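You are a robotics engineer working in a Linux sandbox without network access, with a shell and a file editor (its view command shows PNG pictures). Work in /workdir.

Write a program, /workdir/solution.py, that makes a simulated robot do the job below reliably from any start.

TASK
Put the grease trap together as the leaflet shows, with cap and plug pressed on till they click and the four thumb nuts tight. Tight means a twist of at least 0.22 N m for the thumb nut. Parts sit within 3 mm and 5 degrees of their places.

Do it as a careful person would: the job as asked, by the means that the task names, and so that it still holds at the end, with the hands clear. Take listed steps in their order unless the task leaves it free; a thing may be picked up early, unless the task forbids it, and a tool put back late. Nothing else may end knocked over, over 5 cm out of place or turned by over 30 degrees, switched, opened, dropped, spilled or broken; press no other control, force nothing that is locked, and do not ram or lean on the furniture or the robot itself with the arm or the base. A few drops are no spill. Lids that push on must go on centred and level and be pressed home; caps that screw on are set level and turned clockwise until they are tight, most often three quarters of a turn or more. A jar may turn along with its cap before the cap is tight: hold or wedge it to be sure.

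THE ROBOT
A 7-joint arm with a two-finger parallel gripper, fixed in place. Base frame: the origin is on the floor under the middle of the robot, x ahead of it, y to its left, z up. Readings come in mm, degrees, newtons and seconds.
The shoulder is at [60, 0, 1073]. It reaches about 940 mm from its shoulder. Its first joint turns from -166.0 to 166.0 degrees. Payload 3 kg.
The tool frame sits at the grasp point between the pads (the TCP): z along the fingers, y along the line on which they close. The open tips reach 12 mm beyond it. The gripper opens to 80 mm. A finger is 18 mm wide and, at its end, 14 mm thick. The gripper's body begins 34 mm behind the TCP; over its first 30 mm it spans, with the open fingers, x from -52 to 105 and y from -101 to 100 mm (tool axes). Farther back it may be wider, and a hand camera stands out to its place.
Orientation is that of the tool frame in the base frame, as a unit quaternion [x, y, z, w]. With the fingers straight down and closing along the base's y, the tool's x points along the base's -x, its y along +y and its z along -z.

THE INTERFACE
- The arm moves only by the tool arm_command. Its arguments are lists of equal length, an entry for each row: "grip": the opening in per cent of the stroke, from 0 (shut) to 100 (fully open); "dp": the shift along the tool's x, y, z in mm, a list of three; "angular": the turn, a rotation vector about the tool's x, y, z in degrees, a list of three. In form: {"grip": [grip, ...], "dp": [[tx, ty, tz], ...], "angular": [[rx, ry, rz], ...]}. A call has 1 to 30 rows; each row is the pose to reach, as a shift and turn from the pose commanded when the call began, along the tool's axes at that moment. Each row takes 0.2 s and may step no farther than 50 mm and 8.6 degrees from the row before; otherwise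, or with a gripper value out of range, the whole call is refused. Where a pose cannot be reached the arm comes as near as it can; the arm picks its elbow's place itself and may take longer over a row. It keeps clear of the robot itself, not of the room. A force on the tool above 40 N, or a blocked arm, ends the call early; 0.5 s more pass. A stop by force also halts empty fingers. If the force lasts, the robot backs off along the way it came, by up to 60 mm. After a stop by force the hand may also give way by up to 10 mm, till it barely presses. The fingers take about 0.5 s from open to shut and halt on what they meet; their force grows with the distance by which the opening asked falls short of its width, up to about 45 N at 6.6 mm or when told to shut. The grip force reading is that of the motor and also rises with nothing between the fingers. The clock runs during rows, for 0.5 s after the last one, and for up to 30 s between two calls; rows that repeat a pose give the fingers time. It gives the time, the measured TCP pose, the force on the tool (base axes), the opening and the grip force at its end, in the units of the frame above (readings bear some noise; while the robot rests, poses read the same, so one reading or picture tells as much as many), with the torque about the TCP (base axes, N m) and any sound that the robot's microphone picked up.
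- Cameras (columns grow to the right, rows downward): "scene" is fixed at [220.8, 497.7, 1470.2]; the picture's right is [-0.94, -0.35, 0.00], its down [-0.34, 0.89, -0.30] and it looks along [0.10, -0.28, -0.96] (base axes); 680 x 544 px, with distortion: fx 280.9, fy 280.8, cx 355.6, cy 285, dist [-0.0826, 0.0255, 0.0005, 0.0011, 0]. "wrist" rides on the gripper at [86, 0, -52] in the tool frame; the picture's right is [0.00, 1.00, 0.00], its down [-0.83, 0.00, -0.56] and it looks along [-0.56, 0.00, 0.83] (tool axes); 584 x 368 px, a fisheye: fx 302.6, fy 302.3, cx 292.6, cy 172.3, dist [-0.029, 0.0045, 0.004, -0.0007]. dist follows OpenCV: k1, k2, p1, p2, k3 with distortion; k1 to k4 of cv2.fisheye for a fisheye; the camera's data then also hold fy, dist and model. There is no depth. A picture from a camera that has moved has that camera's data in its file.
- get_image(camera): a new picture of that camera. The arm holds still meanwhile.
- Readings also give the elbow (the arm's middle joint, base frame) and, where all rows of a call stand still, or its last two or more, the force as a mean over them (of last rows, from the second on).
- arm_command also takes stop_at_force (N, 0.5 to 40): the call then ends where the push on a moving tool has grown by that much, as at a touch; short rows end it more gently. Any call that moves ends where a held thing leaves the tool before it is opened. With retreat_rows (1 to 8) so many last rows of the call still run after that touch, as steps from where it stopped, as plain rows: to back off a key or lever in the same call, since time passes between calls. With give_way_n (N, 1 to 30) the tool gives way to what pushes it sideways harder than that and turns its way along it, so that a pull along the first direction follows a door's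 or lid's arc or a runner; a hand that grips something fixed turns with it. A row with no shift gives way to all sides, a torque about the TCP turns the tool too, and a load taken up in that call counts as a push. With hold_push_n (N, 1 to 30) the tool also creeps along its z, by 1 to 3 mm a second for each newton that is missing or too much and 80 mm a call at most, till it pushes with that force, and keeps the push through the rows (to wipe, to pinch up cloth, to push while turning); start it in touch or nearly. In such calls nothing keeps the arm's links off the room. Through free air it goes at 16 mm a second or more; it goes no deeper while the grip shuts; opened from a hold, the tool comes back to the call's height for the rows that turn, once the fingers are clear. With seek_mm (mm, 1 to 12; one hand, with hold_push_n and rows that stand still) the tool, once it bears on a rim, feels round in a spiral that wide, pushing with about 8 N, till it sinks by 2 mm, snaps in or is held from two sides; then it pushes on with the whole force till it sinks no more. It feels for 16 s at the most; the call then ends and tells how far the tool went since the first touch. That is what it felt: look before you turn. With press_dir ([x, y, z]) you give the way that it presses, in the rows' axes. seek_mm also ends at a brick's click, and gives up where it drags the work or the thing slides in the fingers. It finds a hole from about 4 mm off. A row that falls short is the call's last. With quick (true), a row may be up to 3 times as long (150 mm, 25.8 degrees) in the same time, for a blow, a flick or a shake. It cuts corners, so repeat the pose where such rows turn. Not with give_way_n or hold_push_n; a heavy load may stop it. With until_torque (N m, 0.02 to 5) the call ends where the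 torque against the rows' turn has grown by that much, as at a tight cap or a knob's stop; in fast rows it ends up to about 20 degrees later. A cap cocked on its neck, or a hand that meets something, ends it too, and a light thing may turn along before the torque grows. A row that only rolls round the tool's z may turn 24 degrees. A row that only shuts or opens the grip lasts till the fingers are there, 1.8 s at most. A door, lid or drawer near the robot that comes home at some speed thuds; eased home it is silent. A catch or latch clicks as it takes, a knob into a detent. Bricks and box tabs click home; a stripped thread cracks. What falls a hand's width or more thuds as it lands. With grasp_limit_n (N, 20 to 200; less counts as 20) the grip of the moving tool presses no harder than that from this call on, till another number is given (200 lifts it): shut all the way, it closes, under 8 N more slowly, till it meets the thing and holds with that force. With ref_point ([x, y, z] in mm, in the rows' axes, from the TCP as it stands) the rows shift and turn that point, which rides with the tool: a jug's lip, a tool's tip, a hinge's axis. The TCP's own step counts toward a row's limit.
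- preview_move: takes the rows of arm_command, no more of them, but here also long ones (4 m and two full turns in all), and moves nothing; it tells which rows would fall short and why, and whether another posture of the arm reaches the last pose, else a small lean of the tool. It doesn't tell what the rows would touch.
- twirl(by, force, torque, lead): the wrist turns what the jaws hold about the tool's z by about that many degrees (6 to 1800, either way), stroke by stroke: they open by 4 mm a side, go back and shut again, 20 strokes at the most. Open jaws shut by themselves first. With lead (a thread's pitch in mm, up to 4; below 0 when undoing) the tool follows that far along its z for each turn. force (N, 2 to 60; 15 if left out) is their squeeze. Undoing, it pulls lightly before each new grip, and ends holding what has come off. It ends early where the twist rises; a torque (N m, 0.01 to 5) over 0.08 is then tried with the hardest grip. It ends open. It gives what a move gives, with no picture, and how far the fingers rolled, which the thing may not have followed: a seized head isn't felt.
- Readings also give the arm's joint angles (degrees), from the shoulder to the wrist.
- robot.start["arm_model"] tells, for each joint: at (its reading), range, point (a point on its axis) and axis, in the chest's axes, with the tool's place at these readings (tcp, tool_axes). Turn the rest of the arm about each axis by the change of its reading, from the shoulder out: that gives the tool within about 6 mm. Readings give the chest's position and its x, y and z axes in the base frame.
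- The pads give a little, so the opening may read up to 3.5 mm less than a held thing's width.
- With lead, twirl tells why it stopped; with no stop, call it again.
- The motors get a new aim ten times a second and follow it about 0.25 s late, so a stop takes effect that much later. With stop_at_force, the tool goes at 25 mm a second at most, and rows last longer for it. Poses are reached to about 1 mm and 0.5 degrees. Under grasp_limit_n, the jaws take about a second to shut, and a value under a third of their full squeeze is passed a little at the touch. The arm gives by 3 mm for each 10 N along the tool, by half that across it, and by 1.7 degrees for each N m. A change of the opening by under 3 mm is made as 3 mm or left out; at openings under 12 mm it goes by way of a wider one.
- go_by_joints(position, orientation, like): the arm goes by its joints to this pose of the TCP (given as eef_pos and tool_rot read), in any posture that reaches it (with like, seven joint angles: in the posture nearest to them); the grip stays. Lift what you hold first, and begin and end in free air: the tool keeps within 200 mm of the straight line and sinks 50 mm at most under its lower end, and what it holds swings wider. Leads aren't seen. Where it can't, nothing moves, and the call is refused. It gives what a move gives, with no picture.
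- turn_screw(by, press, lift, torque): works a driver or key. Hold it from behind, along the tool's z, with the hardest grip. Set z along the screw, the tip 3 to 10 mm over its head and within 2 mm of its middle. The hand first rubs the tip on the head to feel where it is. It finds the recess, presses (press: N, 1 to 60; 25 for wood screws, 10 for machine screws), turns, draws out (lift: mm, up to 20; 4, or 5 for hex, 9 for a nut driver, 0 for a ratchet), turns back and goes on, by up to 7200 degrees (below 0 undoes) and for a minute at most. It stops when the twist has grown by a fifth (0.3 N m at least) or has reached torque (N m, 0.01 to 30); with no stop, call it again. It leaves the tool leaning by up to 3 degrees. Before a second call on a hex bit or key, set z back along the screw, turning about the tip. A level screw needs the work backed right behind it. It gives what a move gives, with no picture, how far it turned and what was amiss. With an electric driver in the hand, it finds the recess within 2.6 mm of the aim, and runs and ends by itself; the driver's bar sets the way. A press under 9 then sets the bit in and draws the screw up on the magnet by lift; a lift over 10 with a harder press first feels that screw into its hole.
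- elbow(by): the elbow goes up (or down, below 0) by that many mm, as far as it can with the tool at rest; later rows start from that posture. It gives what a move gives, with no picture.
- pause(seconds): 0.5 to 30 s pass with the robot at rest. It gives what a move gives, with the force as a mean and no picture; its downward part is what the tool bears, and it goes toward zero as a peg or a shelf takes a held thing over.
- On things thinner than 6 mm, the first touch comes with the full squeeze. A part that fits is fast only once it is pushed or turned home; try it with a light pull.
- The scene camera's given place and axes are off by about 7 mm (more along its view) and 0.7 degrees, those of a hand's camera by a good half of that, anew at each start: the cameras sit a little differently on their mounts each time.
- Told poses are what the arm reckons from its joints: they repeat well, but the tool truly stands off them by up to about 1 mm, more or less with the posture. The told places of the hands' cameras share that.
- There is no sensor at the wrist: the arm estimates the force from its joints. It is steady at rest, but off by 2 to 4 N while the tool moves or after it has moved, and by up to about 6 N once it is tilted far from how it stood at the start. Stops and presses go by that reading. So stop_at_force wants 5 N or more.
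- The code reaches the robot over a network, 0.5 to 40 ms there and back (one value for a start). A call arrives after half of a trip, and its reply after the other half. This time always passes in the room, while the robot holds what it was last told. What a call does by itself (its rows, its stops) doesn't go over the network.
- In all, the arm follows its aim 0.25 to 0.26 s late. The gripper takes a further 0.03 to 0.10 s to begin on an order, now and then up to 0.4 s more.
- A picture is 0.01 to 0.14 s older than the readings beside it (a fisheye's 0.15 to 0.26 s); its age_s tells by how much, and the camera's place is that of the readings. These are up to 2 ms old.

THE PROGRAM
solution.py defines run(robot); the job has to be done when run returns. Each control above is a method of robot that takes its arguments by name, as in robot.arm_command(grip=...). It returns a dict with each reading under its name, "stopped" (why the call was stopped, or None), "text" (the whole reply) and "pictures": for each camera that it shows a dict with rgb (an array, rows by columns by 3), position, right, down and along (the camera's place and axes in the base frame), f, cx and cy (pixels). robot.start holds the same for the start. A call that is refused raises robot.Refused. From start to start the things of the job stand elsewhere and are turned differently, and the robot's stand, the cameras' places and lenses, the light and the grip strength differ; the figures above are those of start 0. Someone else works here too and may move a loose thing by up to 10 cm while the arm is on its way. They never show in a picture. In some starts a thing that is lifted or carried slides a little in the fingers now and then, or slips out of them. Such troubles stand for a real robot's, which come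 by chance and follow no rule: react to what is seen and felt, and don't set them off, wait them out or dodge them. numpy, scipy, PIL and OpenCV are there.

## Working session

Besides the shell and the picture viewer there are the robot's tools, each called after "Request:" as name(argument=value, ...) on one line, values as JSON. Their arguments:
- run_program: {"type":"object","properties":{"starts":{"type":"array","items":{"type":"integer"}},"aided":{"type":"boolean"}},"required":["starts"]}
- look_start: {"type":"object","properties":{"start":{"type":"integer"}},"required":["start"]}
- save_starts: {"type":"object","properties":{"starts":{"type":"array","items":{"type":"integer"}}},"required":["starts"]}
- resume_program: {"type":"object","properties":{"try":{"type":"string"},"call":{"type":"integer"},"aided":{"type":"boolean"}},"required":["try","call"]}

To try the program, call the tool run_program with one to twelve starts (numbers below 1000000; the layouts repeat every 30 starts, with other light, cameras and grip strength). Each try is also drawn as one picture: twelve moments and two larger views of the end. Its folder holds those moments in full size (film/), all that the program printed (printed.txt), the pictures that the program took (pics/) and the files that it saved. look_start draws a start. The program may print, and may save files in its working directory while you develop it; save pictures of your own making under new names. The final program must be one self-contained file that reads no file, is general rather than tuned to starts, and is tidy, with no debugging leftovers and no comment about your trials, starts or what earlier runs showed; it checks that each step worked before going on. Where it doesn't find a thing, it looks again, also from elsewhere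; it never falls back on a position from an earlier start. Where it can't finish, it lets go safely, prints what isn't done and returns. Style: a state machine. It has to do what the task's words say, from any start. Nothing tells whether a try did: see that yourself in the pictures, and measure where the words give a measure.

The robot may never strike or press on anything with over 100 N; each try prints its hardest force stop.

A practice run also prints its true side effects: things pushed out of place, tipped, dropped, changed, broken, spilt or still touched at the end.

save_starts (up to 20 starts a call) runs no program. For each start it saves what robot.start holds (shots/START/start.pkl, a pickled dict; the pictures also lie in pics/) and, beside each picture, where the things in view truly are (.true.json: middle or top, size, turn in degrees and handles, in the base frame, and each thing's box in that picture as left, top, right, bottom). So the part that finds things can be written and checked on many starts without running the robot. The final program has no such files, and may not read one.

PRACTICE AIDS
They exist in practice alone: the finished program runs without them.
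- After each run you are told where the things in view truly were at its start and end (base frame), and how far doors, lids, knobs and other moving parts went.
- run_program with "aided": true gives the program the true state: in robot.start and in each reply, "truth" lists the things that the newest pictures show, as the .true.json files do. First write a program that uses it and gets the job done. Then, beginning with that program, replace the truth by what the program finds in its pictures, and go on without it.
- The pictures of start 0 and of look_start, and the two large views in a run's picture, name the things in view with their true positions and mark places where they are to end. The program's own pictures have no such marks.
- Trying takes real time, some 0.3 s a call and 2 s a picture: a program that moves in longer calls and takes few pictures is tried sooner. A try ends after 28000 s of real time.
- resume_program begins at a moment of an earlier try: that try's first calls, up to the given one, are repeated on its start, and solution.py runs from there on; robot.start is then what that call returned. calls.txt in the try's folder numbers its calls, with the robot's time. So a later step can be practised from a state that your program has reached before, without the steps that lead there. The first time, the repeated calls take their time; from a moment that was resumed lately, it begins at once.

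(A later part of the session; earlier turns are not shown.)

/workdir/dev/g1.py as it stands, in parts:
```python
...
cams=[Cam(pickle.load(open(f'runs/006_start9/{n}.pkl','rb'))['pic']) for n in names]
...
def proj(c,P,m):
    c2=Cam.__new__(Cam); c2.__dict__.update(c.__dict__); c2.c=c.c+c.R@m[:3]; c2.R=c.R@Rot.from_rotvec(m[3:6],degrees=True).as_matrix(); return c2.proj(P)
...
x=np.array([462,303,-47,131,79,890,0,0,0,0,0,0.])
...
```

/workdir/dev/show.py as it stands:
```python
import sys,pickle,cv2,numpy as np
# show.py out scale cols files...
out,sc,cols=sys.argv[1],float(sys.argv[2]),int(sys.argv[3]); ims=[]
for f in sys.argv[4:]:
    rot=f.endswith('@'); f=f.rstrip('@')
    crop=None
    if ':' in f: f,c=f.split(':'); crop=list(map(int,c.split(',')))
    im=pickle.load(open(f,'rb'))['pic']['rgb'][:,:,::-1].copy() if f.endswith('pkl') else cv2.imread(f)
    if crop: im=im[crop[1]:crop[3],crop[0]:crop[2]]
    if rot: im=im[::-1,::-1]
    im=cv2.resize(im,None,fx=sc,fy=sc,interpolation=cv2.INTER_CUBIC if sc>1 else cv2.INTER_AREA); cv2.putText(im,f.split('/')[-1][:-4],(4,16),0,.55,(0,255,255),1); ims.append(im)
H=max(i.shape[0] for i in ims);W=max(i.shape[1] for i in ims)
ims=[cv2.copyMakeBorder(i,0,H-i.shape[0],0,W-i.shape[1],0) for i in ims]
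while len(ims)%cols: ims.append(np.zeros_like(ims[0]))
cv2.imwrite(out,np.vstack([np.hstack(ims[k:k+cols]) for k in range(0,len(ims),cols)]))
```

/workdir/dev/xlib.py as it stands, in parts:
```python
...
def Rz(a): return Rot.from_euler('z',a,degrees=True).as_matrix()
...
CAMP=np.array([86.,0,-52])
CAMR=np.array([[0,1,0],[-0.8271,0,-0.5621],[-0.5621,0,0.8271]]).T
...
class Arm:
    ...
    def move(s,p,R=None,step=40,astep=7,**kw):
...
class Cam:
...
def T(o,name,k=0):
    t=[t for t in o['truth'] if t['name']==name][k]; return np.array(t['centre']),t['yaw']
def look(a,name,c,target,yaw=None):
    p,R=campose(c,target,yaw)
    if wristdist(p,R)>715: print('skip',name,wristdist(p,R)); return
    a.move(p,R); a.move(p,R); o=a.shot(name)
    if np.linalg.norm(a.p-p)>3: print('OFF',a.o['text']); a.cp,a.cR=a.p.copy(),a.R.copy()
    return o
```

View /workdir/tmp/a.png

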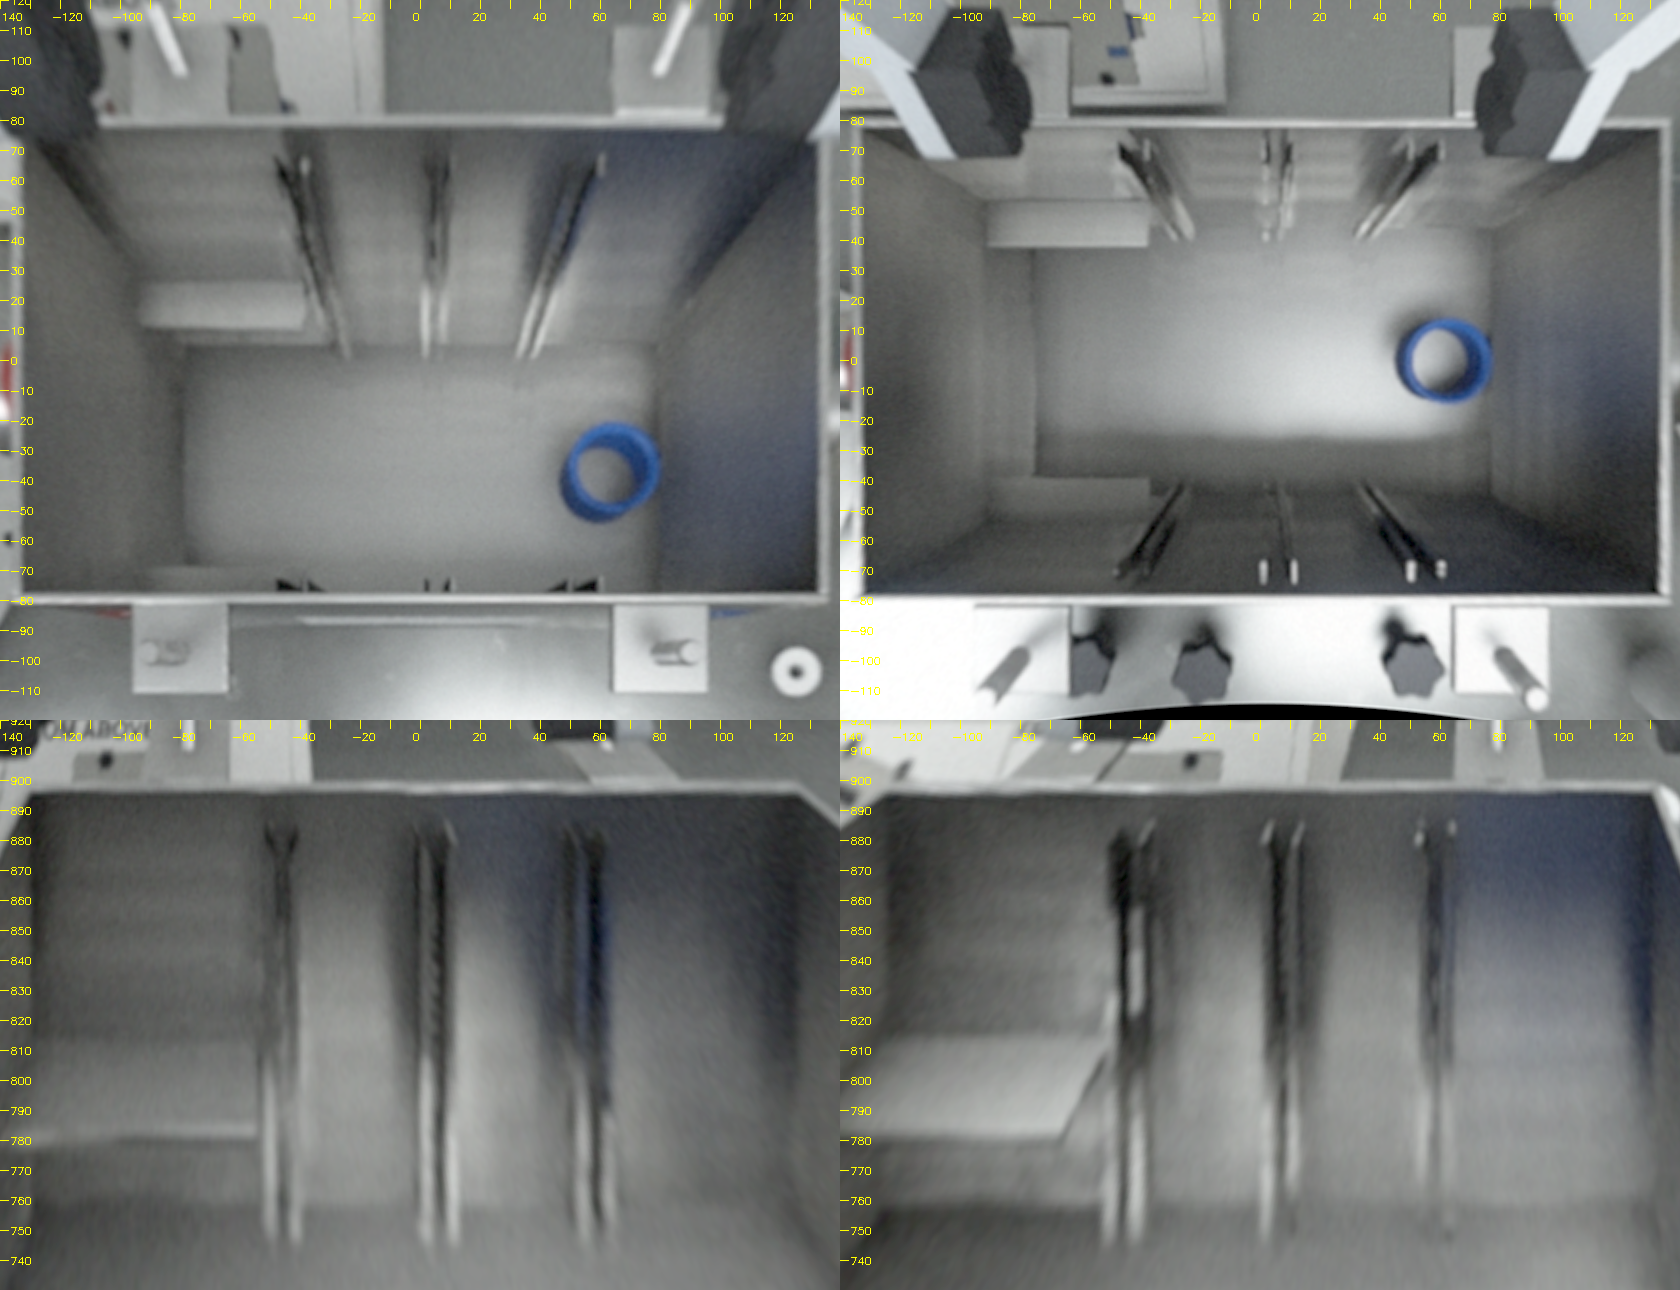

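```bash
cd /workdir; cat > dev/g2.py <<'EOF'
import sys; sys.path.insert(0,'dev')
from g1 import *
Q=Rz(x[2]); W=lambda P:np.asarray(P,float)@Q.T+[x[0],x[1],0]
def patch(i,cx,cy,z,h=12,sc=4):
    U,V=np.meshgrid(np.arange(-h*sc,h*sc)/sc+cx,cy-np.arange(-h*sc,h*sc)/sc); uv=proj(cams[i],W(np.dstack([U,V,U*0+z])),x[6:]).astype(np.float32)
    return cv2.remap(cams[i].rgb[:,:,::-1],uv[...,0],uv[...,1],cv2.INTER_CUBIC)
def cross(im):
    im=im.copy();h=im.shape[0]//2; im[h,::3]=(0,255,255); im[::3,h]=(0,255,255); return im
rows=[]
for (cx,cy,z,h,sc) in [(-46,-74,884,12,8),(6,-74,884,12,8),(58,-74,884,12,8),(80,-96,916,12,8),(-80,-96,916,12,8),(104,0,770,32,3)]:
    rows.append(np.hstack([cross(patch(i,cx,cy,z,h,sc)) for i in range(9)]))
cv2.imwrite('tmp/a.png',(255*(np.vstack(rows)/255.)**.7).astype(np.uint8))
# ring
def blue(c): r=c.rgb.astype(np.float32); return r[...,2]-r[...,0]
EOF
python3 dev/g2.py >/dev/null
cat > dev/x3.py <<'EOF'
def run(robot):
    a=Arm(robot); o=robot.start
    a.move([402,11,1100])
    def around(name,c,views):
        az=np.degrees(np.arctan2(c[1],c[0]-60))
        for i,(da,r,h) in enumerate(views):
            look(a,f'{name}{i}',c+Rz(az+da)@[-r,0,h],c,az+da); a.move([*a.cp[:2],max(a.cp[2],960)])
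    c,y=T(o,'scum plate'); around('rack',c,[(0,110,230),(85,150,190),(-85,150,190),(85,200,130)])
    a.move([*a.cp[:2],1020])
    c,y=T(o,'strainer basket'); around('bask',c,[(0,100,190),(85,130,200),(-60,130,200)])
    c,y=T(o,'dip pipe'); around('pipe',c,[(0,90,180),(60,120,160)])
    c,y=T(o,'pipe cap'); around('cap',c,[(0,80,170),(60,130,150)])
    a.move([*a.cp[:2],1020])
    c,y=T(o,'sampling plug'); around('plug',c,[(0,80,150),(60,140,120)])
    a.move([*a.cp[:2],1020])
    c,y=T(o,'thumb nut'); around('nut',c,[(0,120,150),(70,140,120),(-70,140,120)])
    a.move([*a.cp[:2],1020])
    c,y=T(o,'trap lid'); around('lid',c,[(0,170,270),(20,170,200),(-30,170,200)])
EOF
cat dev/xlib.py dev/x3.py > solution.py
```

```text
(no output)
```

View /workdir/tmp/a.png

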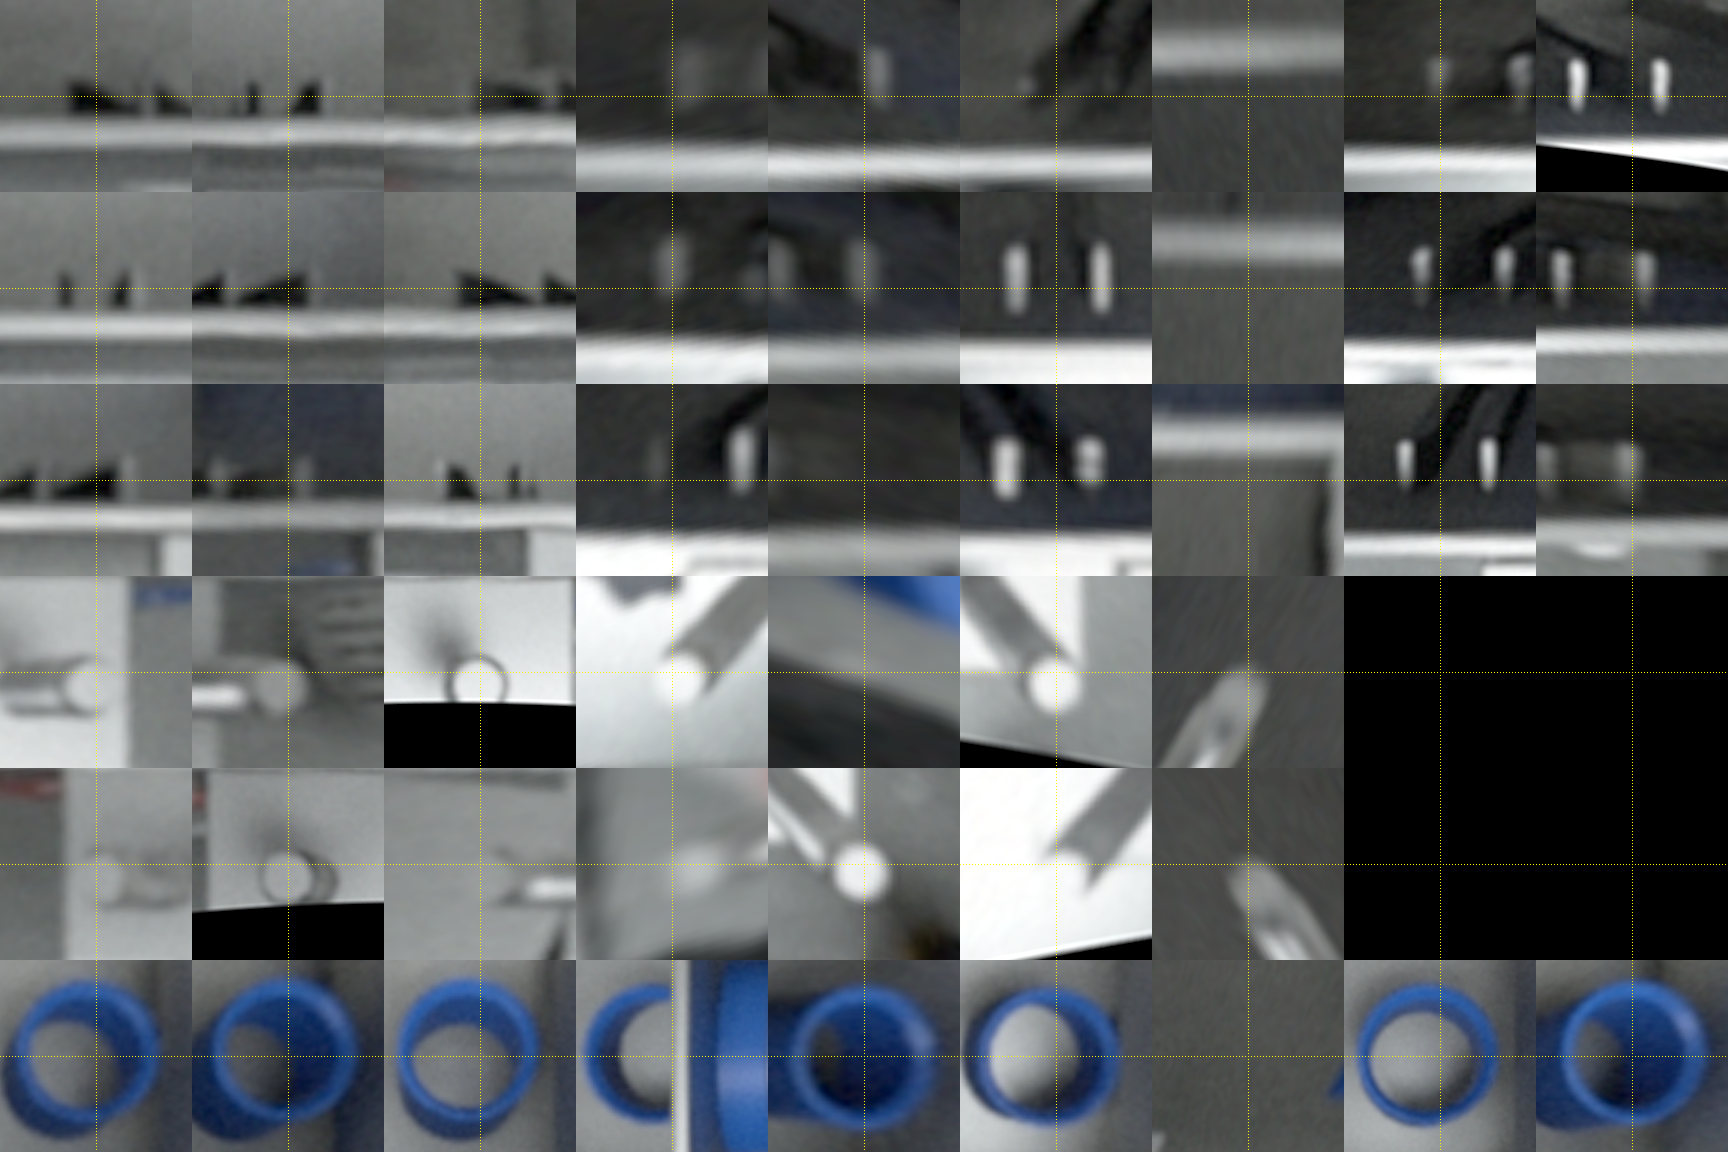

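Request:
run_program(starts=[13], aided=true)

```text
start 13: the program ran to its end; ended at 95 s after 83 calls; force stops 5, the hardest at 49 N; side effects: trap nut on the floor; picture: runs/007_start13/film.png
truly, at the start (base frame, mm): grease trap middle [559.0, 326.0, 828.0], turned -89.0 degrees; screen plate middle [611.0, 17.0, 817.0], turned -88.0 degrees; weir plate middle [535.0, 15.0, 817.0], turned -88.0 degrees; scum plate middle [573.0, 16.0, 817.0], turned -88.0 degrees; strainer basket middle [442.0, 55.0, 779.0], turned -1.0 degrees; dip pipe middle [426.0, -92.0, 799.0], turned -94.0 degrees; trap lid middle [459.0, 713.0, 756.0], turned -13.0 degrees; nylon washer middle [345.0, 189.0, 744.0], turned 127.0 degrees; nylon washer middle [392.0, 273.0, 744.0], turned 71.0 degrees; nylon washer middle [329.0, 271.0, 744.0], turned 70.0 degrees; nylon washer middle [308.0, 441.0, 744.0], turned -15.0 degrees; pipe cap middle [358.0, -3.0, 753.0], turned 161.0 degrees; sampling plug middle [782.0, 114.0, 752.0], turned -132.0 degrees; thumb nut middle [357.0, 515.0, 753.0], turned 77.0 degrees; thumb nut middle [406.0, 342.0, 753.0], turned 100.0 degrees; thumb nut middle [368.0, 418.0, 753.0], turned 7.0 degrees
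truly, at the end (base frame, mm): grease trap middle [454.0, 361.0, 828.0], turned -73.0 degrees; screen plate middle [611.0, 17.0, 817.0], turned -88.0 degrees; weir plate middle [535.0, 15.0, 817.0], turned -88.0 degrees; scum plate middle [573.0, 16.0, 817.0], turned -88.0 degrees; strainer basket middle [442.0, 55.0, 779.0], turned -1.0 degrees; dip pipe middle [426.0, -92.0, 799.0], turned -94.0 degrees; trap lid middle [459.0, 713.0, 756.0], turned -13.0 degrees; nylon washer middle [345.0, 189.0, 744.0], turned 127.0 degrees; nylon washer middle [384.0, 271.0, 744.0], turned 70.0 degrees; nylon washer middle [329.0, 271.0, 744.0], turned 70.0 degrees; nylon washer middle [308.0, 441.0, 744.0], turned -15.0 degrees; pipe cap middle [358.0, -3.0, 753.0], turned 161.0 degrees; sampling plug middle [782.0, 114.0, 752.0], turned -132.0 degrees; thumb nut middle [357.0, 515.0, 753.0], turned 77.0 degrees; thumb nut middle [362.0, 324.0, 753.0], turned 91.0 degrees; thumb nut middle [329.0, 335.0, 753.0], turned -30.0 degrees
.9, 123.0, 57.8, 45.2, -36.7] t 73.0
STOP stopped in row 7: the force on the tool passed its limit at 40 N (the readings are from after the stop); the commanded pose is now the measured one
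STOP stopped in row 3: the force on the tool passed its limit at 49 N (the readings are from after the stop); the commanded pose is now the measured one
shot nut1 tcp [370.2, 483.4, 905.8] cmd [370.2 483.4 905.8] q [-65.1, -30.8, 119.7, 123.8, 52.5, 43.9, -79.6] t 77.1
OFF time_s: 77.1
eef_pos: [370.2, 483.4, 905.8]
tool_rot: [0.761, -0.642, -0.073, -0.058]
ft_force: [-2.4, 0.3, 3.7]
wrist_torque: [-0.23, -0.41, -0.04]
opening: 79.9
grasp_force: 0.1
joint angles: [-65.1, -30.8, 119.7, 123.8, 52.5, 43.9, -79.6]
elbow: [42.1, 208.8, 1323.9]
joints allow a turn about the tool's z of: [210.0, -140.0]
chest position: [-0.1, -0.2, 1073.1]
chest axes: [[1.0, 0.0, 0.0001], [0.0, 1.0, 0.0002], [-0.0001, -0.0002, 1.0]]
stops so far: 3, the hardest at 49 N
stopped in row 3: the force on the tool passed its limit at 49 N (the readings are from after the stop); the commanded pose is now the measured one
STOP stopped in row 13: the force on the tool passed its limit at 42 N (the readings are from after the stop); the commanded pose is now the measured one
STOP stopped in row 4: the force on the tool passed its limit at 43 N (the readings are from after the stop); the commanded pose is now the measured one
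shot nut2 tcp [341.5, 506.2, 888.8] cmd [341.5 506.2 888.8] q [-45.9, -55.3, 107.1, 121.8, 56.1, 46.0, 16.4] t 82.5
OFF time_s: 82.5
eef_pos: [341.5, 506.2, 888.8]
tool_rot: [-0.119, 0.984, -0.021, 0.134]
ft_force: [6.5, -3.0, 0.8]
wrist_torque: [-0.1, 0.06, 0.23]
opening: 79.9
grasp_force: 0.0
joint angles: [-45.9, -55.3, 107.1, 121.8, 56.1, 46.0, 16.4]
elbow: [-74.0, 250.8, 1232.9]
joints allow a turn about the tool's z of: [10.0, -270.0]
chest position: [0.1, 0.0, 1073.1]
chest axes: [[1.0, 0.0001, -0.0001], [-0.0001, 1.0, 0.0], [0.0001, 0.0, 1.0]]
stops so far: 5, the hardest at 49 N
stopped in row 4: the force on the tool passed its limit at 43 N (the readings are from after the stop); the commanded pose is now the measured one
shot lid0 tcp [415.0, 637.9, 972.0] cmd [417.07 638.06 971.02] q [-88.1, -49.7, 132.3, 73.2, 36.3, 74.1, -16.6] t 87.7
shot lid1 tcp [444.8, 635.7, 915.4] cmd [446.34 635.11 913.54] q [-90.9, -50.1, 137.4, 80.8, 41.0, 58.2, -43.0] t 90.5
shot lid2 tcp [389.7, 673.5, 914.6] cmd [391.19 672.63 913.54] q [-81.0, -55.5, 129.7, 77.9, 42.6, 60.3, 13.6] t 94.5
```

```bash
cd /workdir; R=runs/007_start13; cut -c1-170 $R/printed.txt | grep -E "^(shot|skip|STOP)" | head -24; ls $R/*.pkl | xargs -n1 basename | tr '\n' ' '; python3 dev/show.py tmp/a.png 1.7 3 $R/{rack0,rack1,rack2,rack3,bask0,bask1,pipe1,cap0,cap1,plug0,plug1,nut0}.pkl:110,20,480,290@
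```

```text
shot rack0 tcp [540.1, 14.9, 982.4] cmd [540.23  14.98 982.67] q [1.9, -0.4, -0.1, 131.3, 0.2, 57.8, -0.1] t 3.4
shot rack1 tcp [569.1, -44.7, 962.0] cmd [569.61 -44.42 961.27] q [-2.6, 2.5, -3.4, 133.0, 6.1, 44.9, -97.0] t 8.0
shot rack2 tcp [565.9, 76.2, 961.9] cmd [565.85  76.09 961.27] q [7.1, 2.5, 2.4, 133.1, -6.0, 44.7, 97.1] t 15.5
shot rack3 tcp [566.6, -84.6, 932.6] cmd [567.36 -84.42 932.35] q [-8.0, 8.7, -7.2, 129.4, 30.2, 51.2, -123.0] t 23.1
shot bask0 tcp [421.7, 51.6, 908.5] cmd [421.83  52.1  907.68] q [-7.0, -11.5, 15.9, 157.8, 5.1, 39.6, -3.8] t 28.5
shot bask1 tcp [444.1, 9.8, 925.7] cmd [444.51   9.98 925.25] q [2.6, -13.3, -1.0, 158.2, -2.1, 35.0, -89.7] t 33.3
shot bask2 tcp [413.3, 90.3, 925.7] cmd [414.12  90.43 925.25] q [-12.3, -18.5, 29.1, 160.9, 16.6, 36.9, 53.8] t 39.5
shot pipe0 tcp [414.2, -89.5, 916.1] cmd [414.68 -89.15 916.03] q [-20.0, -11.8, 6.1, 156.5, 1.7, 42.8, -1.3] t 42.9
shot pipe1 tcp [403.6, -115.4, 910.6] cmd [ 403.96 -114.74  911.06] q [-11.4, -15.0, -8.4, 163.3, 0.1, 30.4, -65.6] t 46.9
shot cap0 tcp [355.1, -3.2, 858.3] cmd [354.81  -2.97 858.19] q [-13.2, -12.1, 14.3, 169.1, 6.0, 31.7, -4.2] t 50.5
shot cap1 tcp [338.7, -36.0, 861.6] cmd [338.41 -36.16 861.41] q [-54.6, -29.1, 61.7, 173.6, 64.1, 34.9, -113.0] t 54.8
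shot plug0 tcp [781.8, 114.3, 841.5] cmd [781.96 113.99 841.12] q [-136.5, -70.7, 120.2, 68.2, 56.9, 77.1, -22.9] t 60.8
shot plug1 tcp [766.4, 73.4, 844.6] cmd [766.44  73.51 844.36] q [-137.4, -57.2, 128.6, 89.0, 67.3, 60.8, -100.9] t 65.3
STOP stopped in row 15: the force on the tool passed its limit at 40 N (the readings are from after the stop); the commanded pose is now the measured one
shot nut0 tcp [343.8, 489.0, 860.0] cmd [341.9  488.82 857.84] q [-57.5, -43.5, 116.9, 123.0, 57.8, 45.2, -36.7] t 73.0
STOP stopped in row 7: the force on the tool passed its limit at 40 N (the readings are from after the stop); the commanded pose is now the measured one
STOP stopped in row 3: the force on the tool passed its limit at 49 N (the readings are from after the stop); the commanded pose is now the measured one
shot nut1 tcp [370.2, 483.4, 905.8] cmd [370.2 483.4 905.8] q [-65.1, -30.8, 119.7, 123.8, 52.5, 43.9, -79.6] t 77.1
STOP stopped in row 13: the force on the tool passed its limit at 42 N (the readings are from after the stop); the commanded pose is now the measured one
STOP stopped in row 4: the force on the tool passed its limit at 43 N (the readings are from after the stop); the commanded pose is now the measured one
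shot nut2 tcp [341.5, 506.2, 888.8] cmd [341.5 506.2 888.8] q [-45.9, -55.3, 107.1, 121.8, 56.1, 46.0, 16.4] t 82.5
shot lid0 tcp [415.0, 637.9, 972.0] cmd [417.07 638.06 971.02] q [-88.1, -49.7, 132.3, 73.2, 36.3, 74.1, -16.6] t 87.7
shot lid1 tcp [444.8, 635.7, 915.4] cmd [446.34 635.11 913.54] q [-90.9, -50.1, 137.4, 80.8, 41.0, 58.2, -43.0] t 90.5
shot lid2 tcp [389.7, 673.5, 914.6] cmd [391.19 672.63 913.54] q [-81.0, -55.5, 129.7, 77.9, 42.6, 60.3, 13.6] t 94.5
bask0.pkl bask1.pkl bask2.pkl cap0.pkl cap1.pkl lid0.pkl lid1.pkl lid2.pkl nut0.pkl nut1.pkl nut2.pkl pipe0.pkl pipe1.pkl plug0.pkl plug1.pkl rack0.pkl rack1.pkl rack2.pkl rack3.pkl 
```

View /workdir/tmp/a.png

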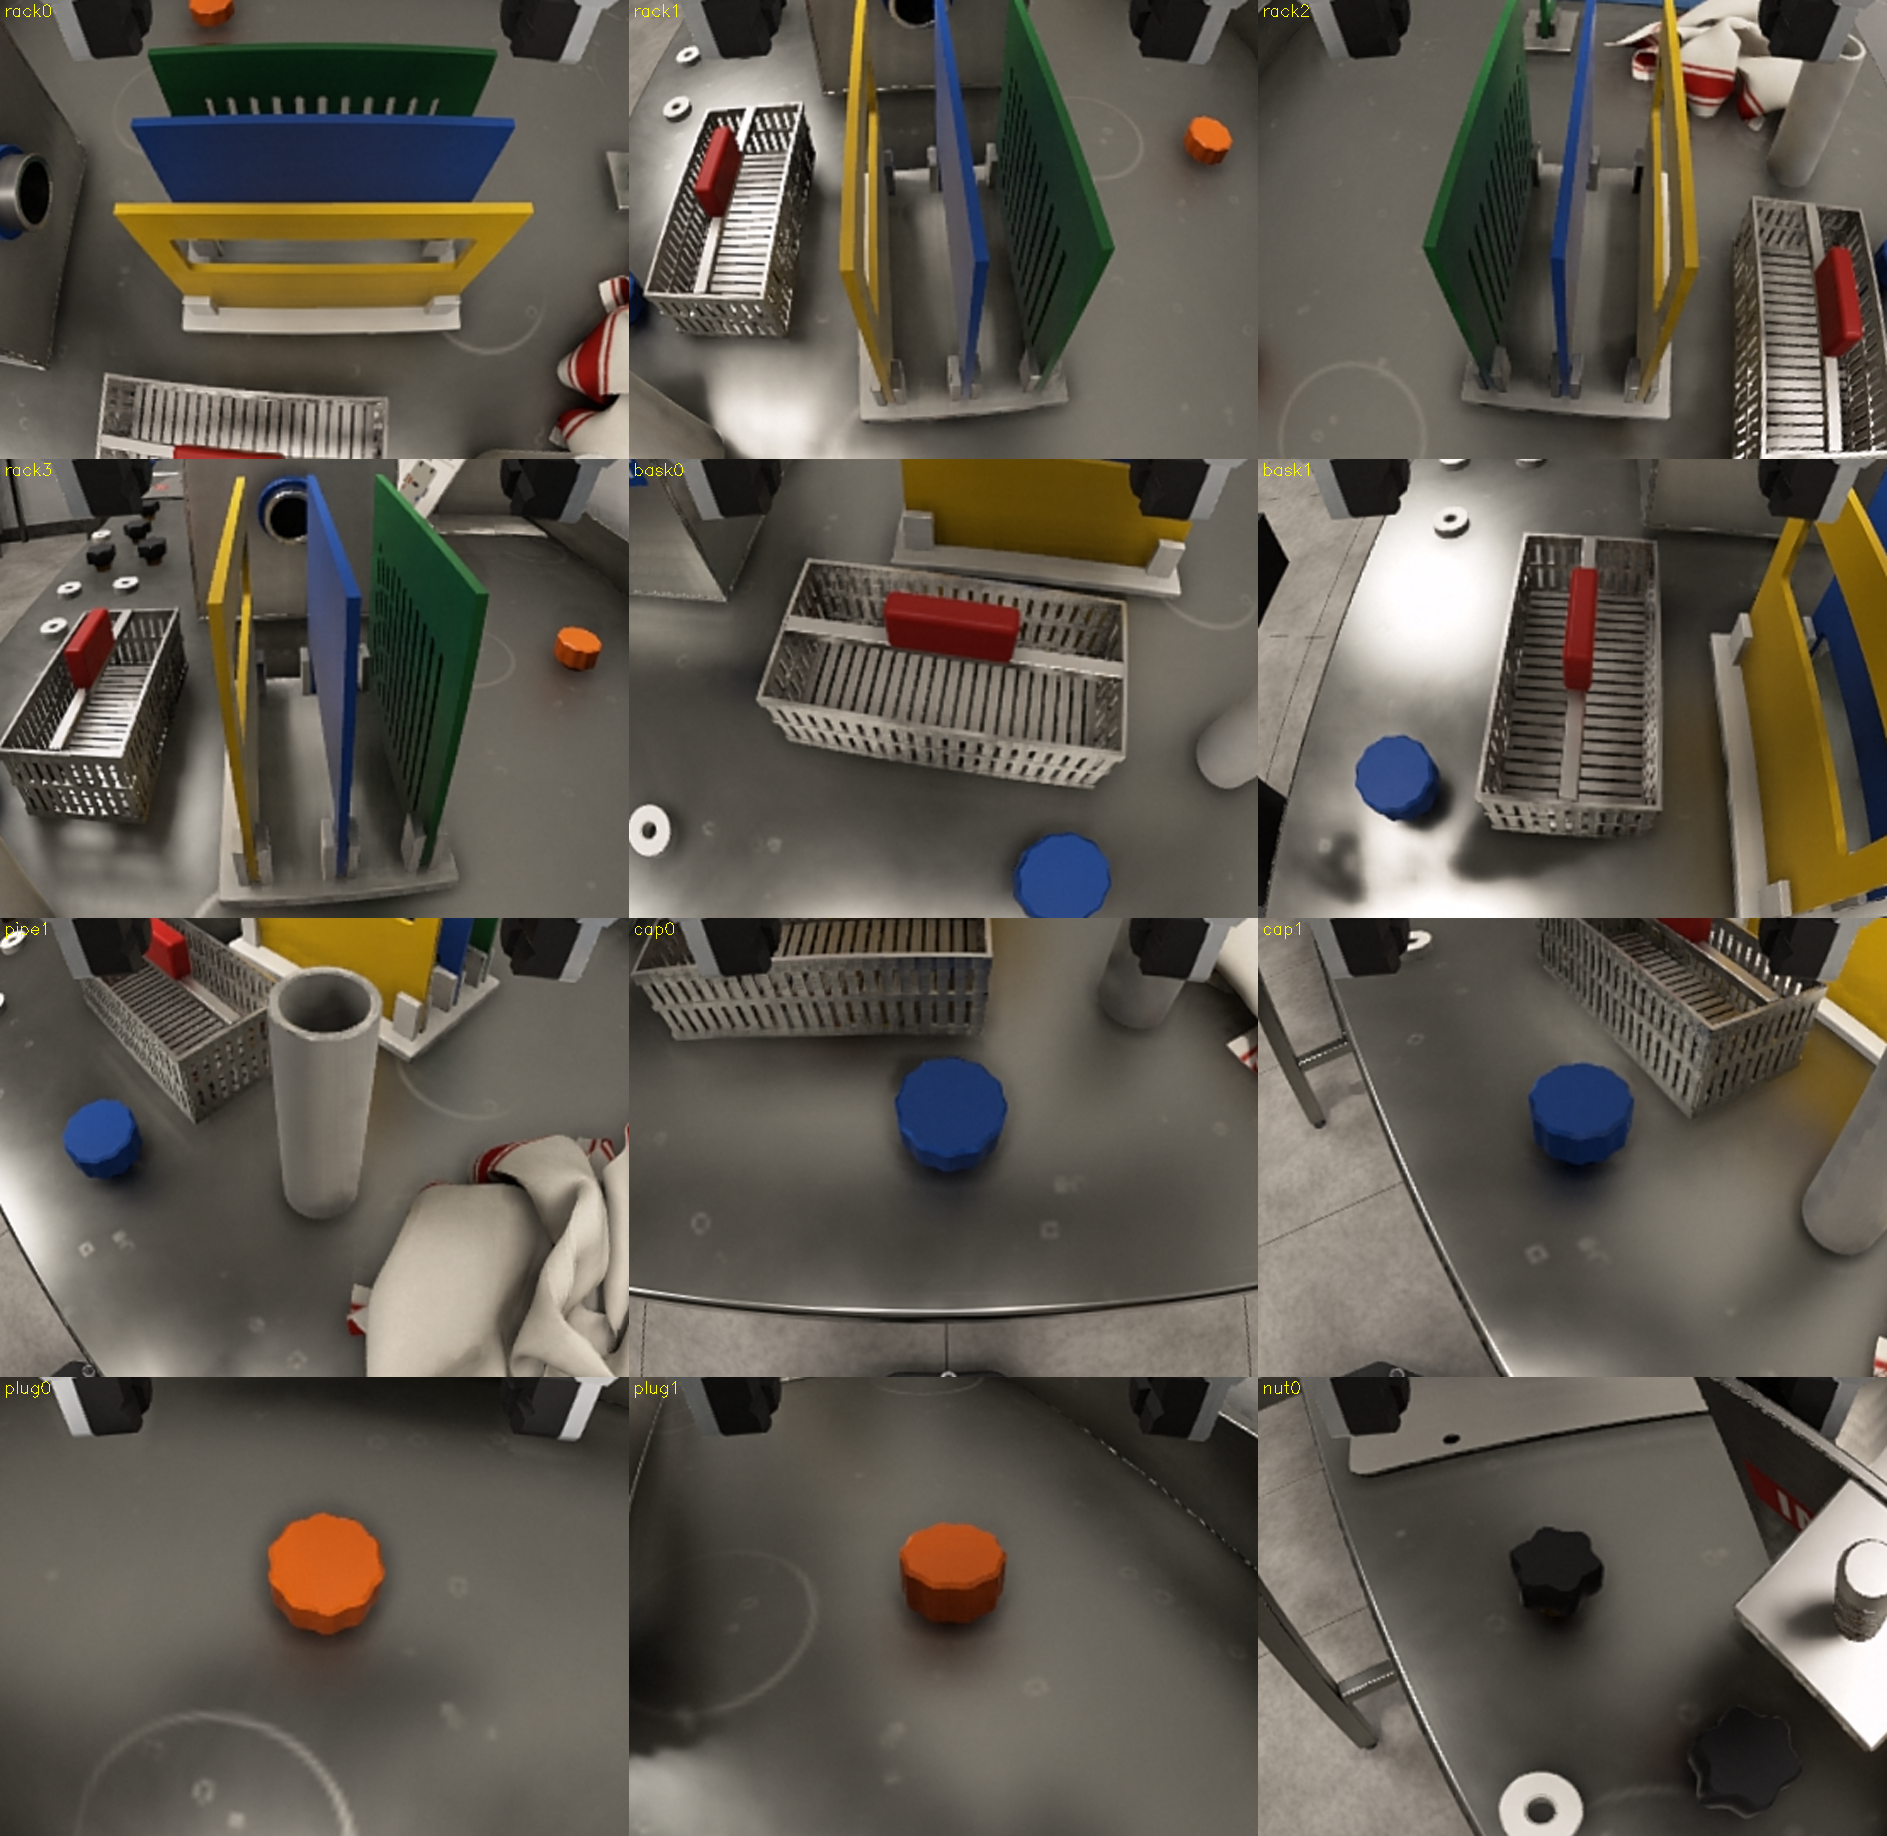

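```bash
cd /workdir; python3 - <<'EOF'
import sys; sys.path.insert(0,'dev')
from xlib import *
import json
im=np.full((800,1100,3),255,np.uint8); f=lambda x,y:(int(x+450),int(350-y))
col={'strainer basket':(0,0,255),'dip pipe':(200,0,200),'nylon washer':(200,200,0),'thumb nut':(0,0,0),'pipe cap':(255,0,0),'sampling plug':(0,128,255),'weir plate':(0,200,255),'screen plate':(0,160,0),'trap lid':(128,128,128)}
cv2.rectangle(im,f(-137,110),f(137,-110),(0,0,0));cv2.rectangle(im,f(-164,20),f(164,-20),(0,0,0));cv2.rectangle(im,f(-135,80),f(135,-80),(0,0,0))
mind=[]
for i in range(30):
    d={}
    for c in ['scene','wrist']:
        for t in json.load(open(f'shots/{i}/pics/000_{c}.true.json'))['things']: d[(t['name'],tuple(t['centre']))]=t
    tr=[t for t in d.values() if t['name']=='grease trap'][0]
    sm=[]
    for t in d.values():
        if t['name'] not in col: continue
        p=Rz(-tr['yaw'])@(np.array(t['centre'])-tr['centre'])
        if t['size'][0]<50:
            cv2.circle(im,f(*p[:2]),int(t['size'][0]/2),col[t['name']],1); cv2.putText(im,str(i),f(p[0]-7,p[1]+4),0,.35,col[t['name']]); sm.append(t)
            r=np.hypot(t['centre'][0]-60,t['centre'][1])
            if r>770 or r<330: print(i,t['name'],'r',int(r))
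        elif t['name']=='weir plate':
            e=Rz(t['yaw']-tr['yaw'])@[77,0,0]; cv2.line(im,f(*(p+e)[:2]),f(*(p-e)[:2]),col[t['name']])
        else: cv2.drawMarker(im,f(*p[:2]),col[t['name']],0,8)
    mind.append(int(min(np.linalg.norm(np.subtract(a['centre'][:2],b['centre'][:2]))-a['size'][0]/2-b['size'][0]/2 for a in sm for b in sm if a is not b)))
print(mind)
a=cv2.resize(cv2.imread('shots/8/pics/000_scene.png')[0:230,430:680],None,fx=1.74,fy=1.74,interpolation=cv2.INTER_CUBIC)[:400,:430]
b=cv2.resize(cv2.imread('shots/1/pics/000_scene.png')[10:170,340:512],None,fx=2.5,fy=2.5,interpolation=cv2.INTER_CUBIC)[:400,:430]
c=cv2.resize(cv2.imread('shots/4/pics/000_scene.png')[30:250,280:516],None,fx=1.83,fy=1.83,interpolation=cv2.INTER_CUBIC)[:400,:430]
d=cv2.resize(cv2.imread('shots/5/pics/000_scene.png')[0:220,280:516],None,fx=1.83,fy=1.83,interpolation=cv2.INTER_CUBIC)[:400,:430]
cv2.imwrite('tmp/a.png',np.hstack([im,np.vstack([a,b]),np.vstack([c,d])]))
EOF
```

```text
4 thumb nut r 860
9 thumb nut r 327
13 pipe cap r 298
19 sampling plug r 861
22 nylon washer r 847
23 thumb nut r 284
24 pipe cap r 782
26 nylon washer r 825
[44, 26, 37, 36, 30, 21, 22, 34, 33, 30, 28, 22, 27, 33, 22, 36, 25, 24, 26, 34, 24, 29, 28, 25, 42, 23, 32, 23, 28, 34]
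```

View /workdir/tmp/a.png

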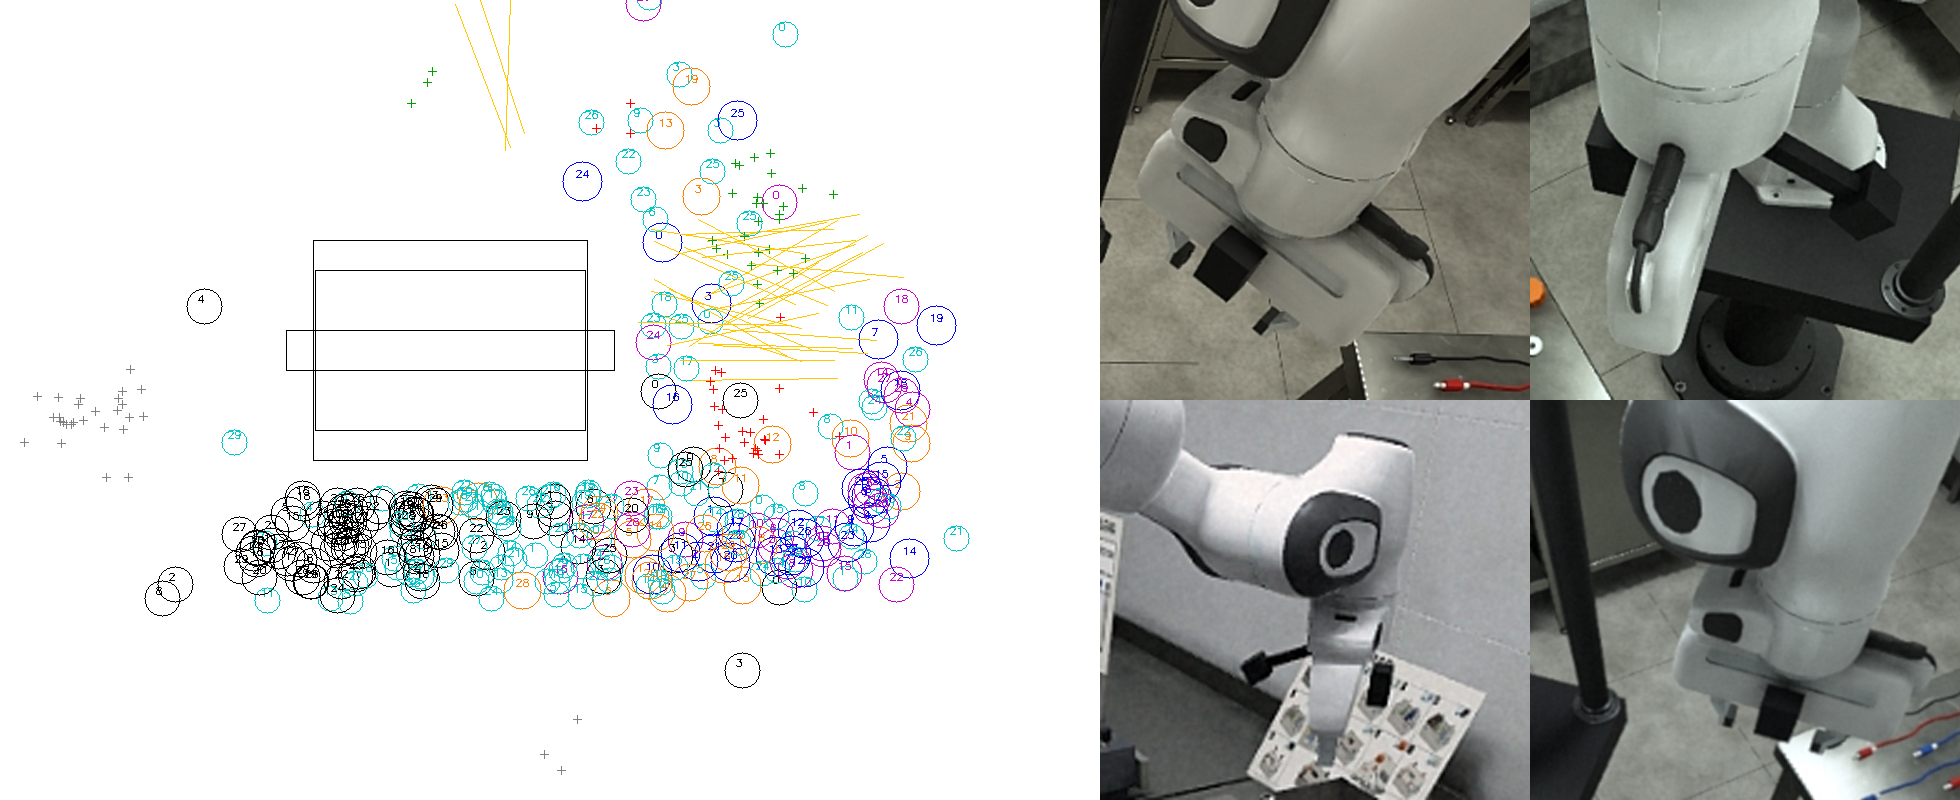

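```bash
cd /workdir; python3 - <<'EOF'
import sys; sys.path.insert(0,'dev')
from xlib import *
import glob
for run in ['006_start9','007_start13']:
    A=[]
    for f in sorted(glob.glob(f'runs/{run}/*.pkl')):
        d=pickle.load(open(f,'rb')); Rm=Rot.from_quat(d['quat']).as_matrix();pic=d['pic'];C=Cam(pic)
        A.append(np.r_[Rm.T@(pic['position']-d['p']),Rot.from_matrix((Rm@CAMR).T@C.R).as_rotvec(degrees=True),pic['position']-d['p']-Rm@CAMP])
    A=np.array(A); print(run,A.mean(0),A.std(0)); print(A[7:16])
EOF
R=runs/007_start13; python3 dev/show.py tmp/a.png 1.6 2 $R/{lid0,lid1}.pkl@
```

```text
006_start9 [ 87.12  -0.34 -51.29  -0.1    0.05   0.02  -0.53  -1.09  -0.74] [0.34 0.37 0.23 0.05 0.06 0.04 0.21 0.22 0.26]
[[ 86.87  -0.25 -50.97  -0.14   0.02   0.    -0.6   -0.91  -0.83]
 [ 87.27  -0.03 -51.57  -0.02   0.04   0.08  -0.93  -0.87  -0.42]
 [ 87.04  -0.37 -51.51  -0.11  -0.01  -0.02  -0.49  -0.98  -0.51]
 [ 86.85   0.88 -51.3   -0.    -0.01  -0.09  -0.08  -1.21  -0.72]
 [ 86.1   -0.66 -51.04  -0.     0.05   0.04  -0.5   -0.43  -0.97]
 [ 86.85  -0.82 -51.16  -0.06   0.09   0.01  -0.29  -1.39  -0.27]
 [ 87.44  -0.31 -51.56  -0.11  -0.06   0.04  -0.63  -1.01  -0.97]
 [ 87.03  -0.15 -50.99  -0.08  -0.01   0.01  -0.89  -1.05  -0.46]
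 [ 86.95  -0.58 -51.14  -0.11   0.03  -0.02  -0.42  -1.19  -0.62]]
007_start13 [ 85.6    0.15 -50.91   0.03   0.05  -0.03   0.56   0.8   -1.07] [0.56 0.7  0.19 0.05 0.06 0.06 0.2  0.25 0.19]
[[ 85.36   0.55 -51.29   0.08   0.09  -0.03   0.33   0.85  -0.63]
 [ 84.98  -0.18 -51.14   0.03   0.08  -0.01   0.71   0.84  -0.78]
 [ 85.7   -1.23 -50.49  -0.07   0.02   0.01   1.11   0.77  -1.44]
 [ 85.79   0.6  -50.58   0.02   0.08   0.02   0.44   0.62  -1.36]
 [ 85.61   0.88 -50.81  -0.02   0.09  -0.08   0.44   0.79  -1.23]
 [ 85.2    0.02 -51.08   0.1    0.01  -0.06   0.57   0.62  -0.89]
 [ 85.24   0.77 -51.14   0.06  -0.06  -0.07   0.53   0.87  -0.94]
 [ 85.32  -0.42 -50.78   0.05   0.1    0.06   0.74   0.76  -1.  ]
 [ 85.53   0.89 -51.03   0.04   0.    -0.2    0.29   0.91  -1.03]]
```

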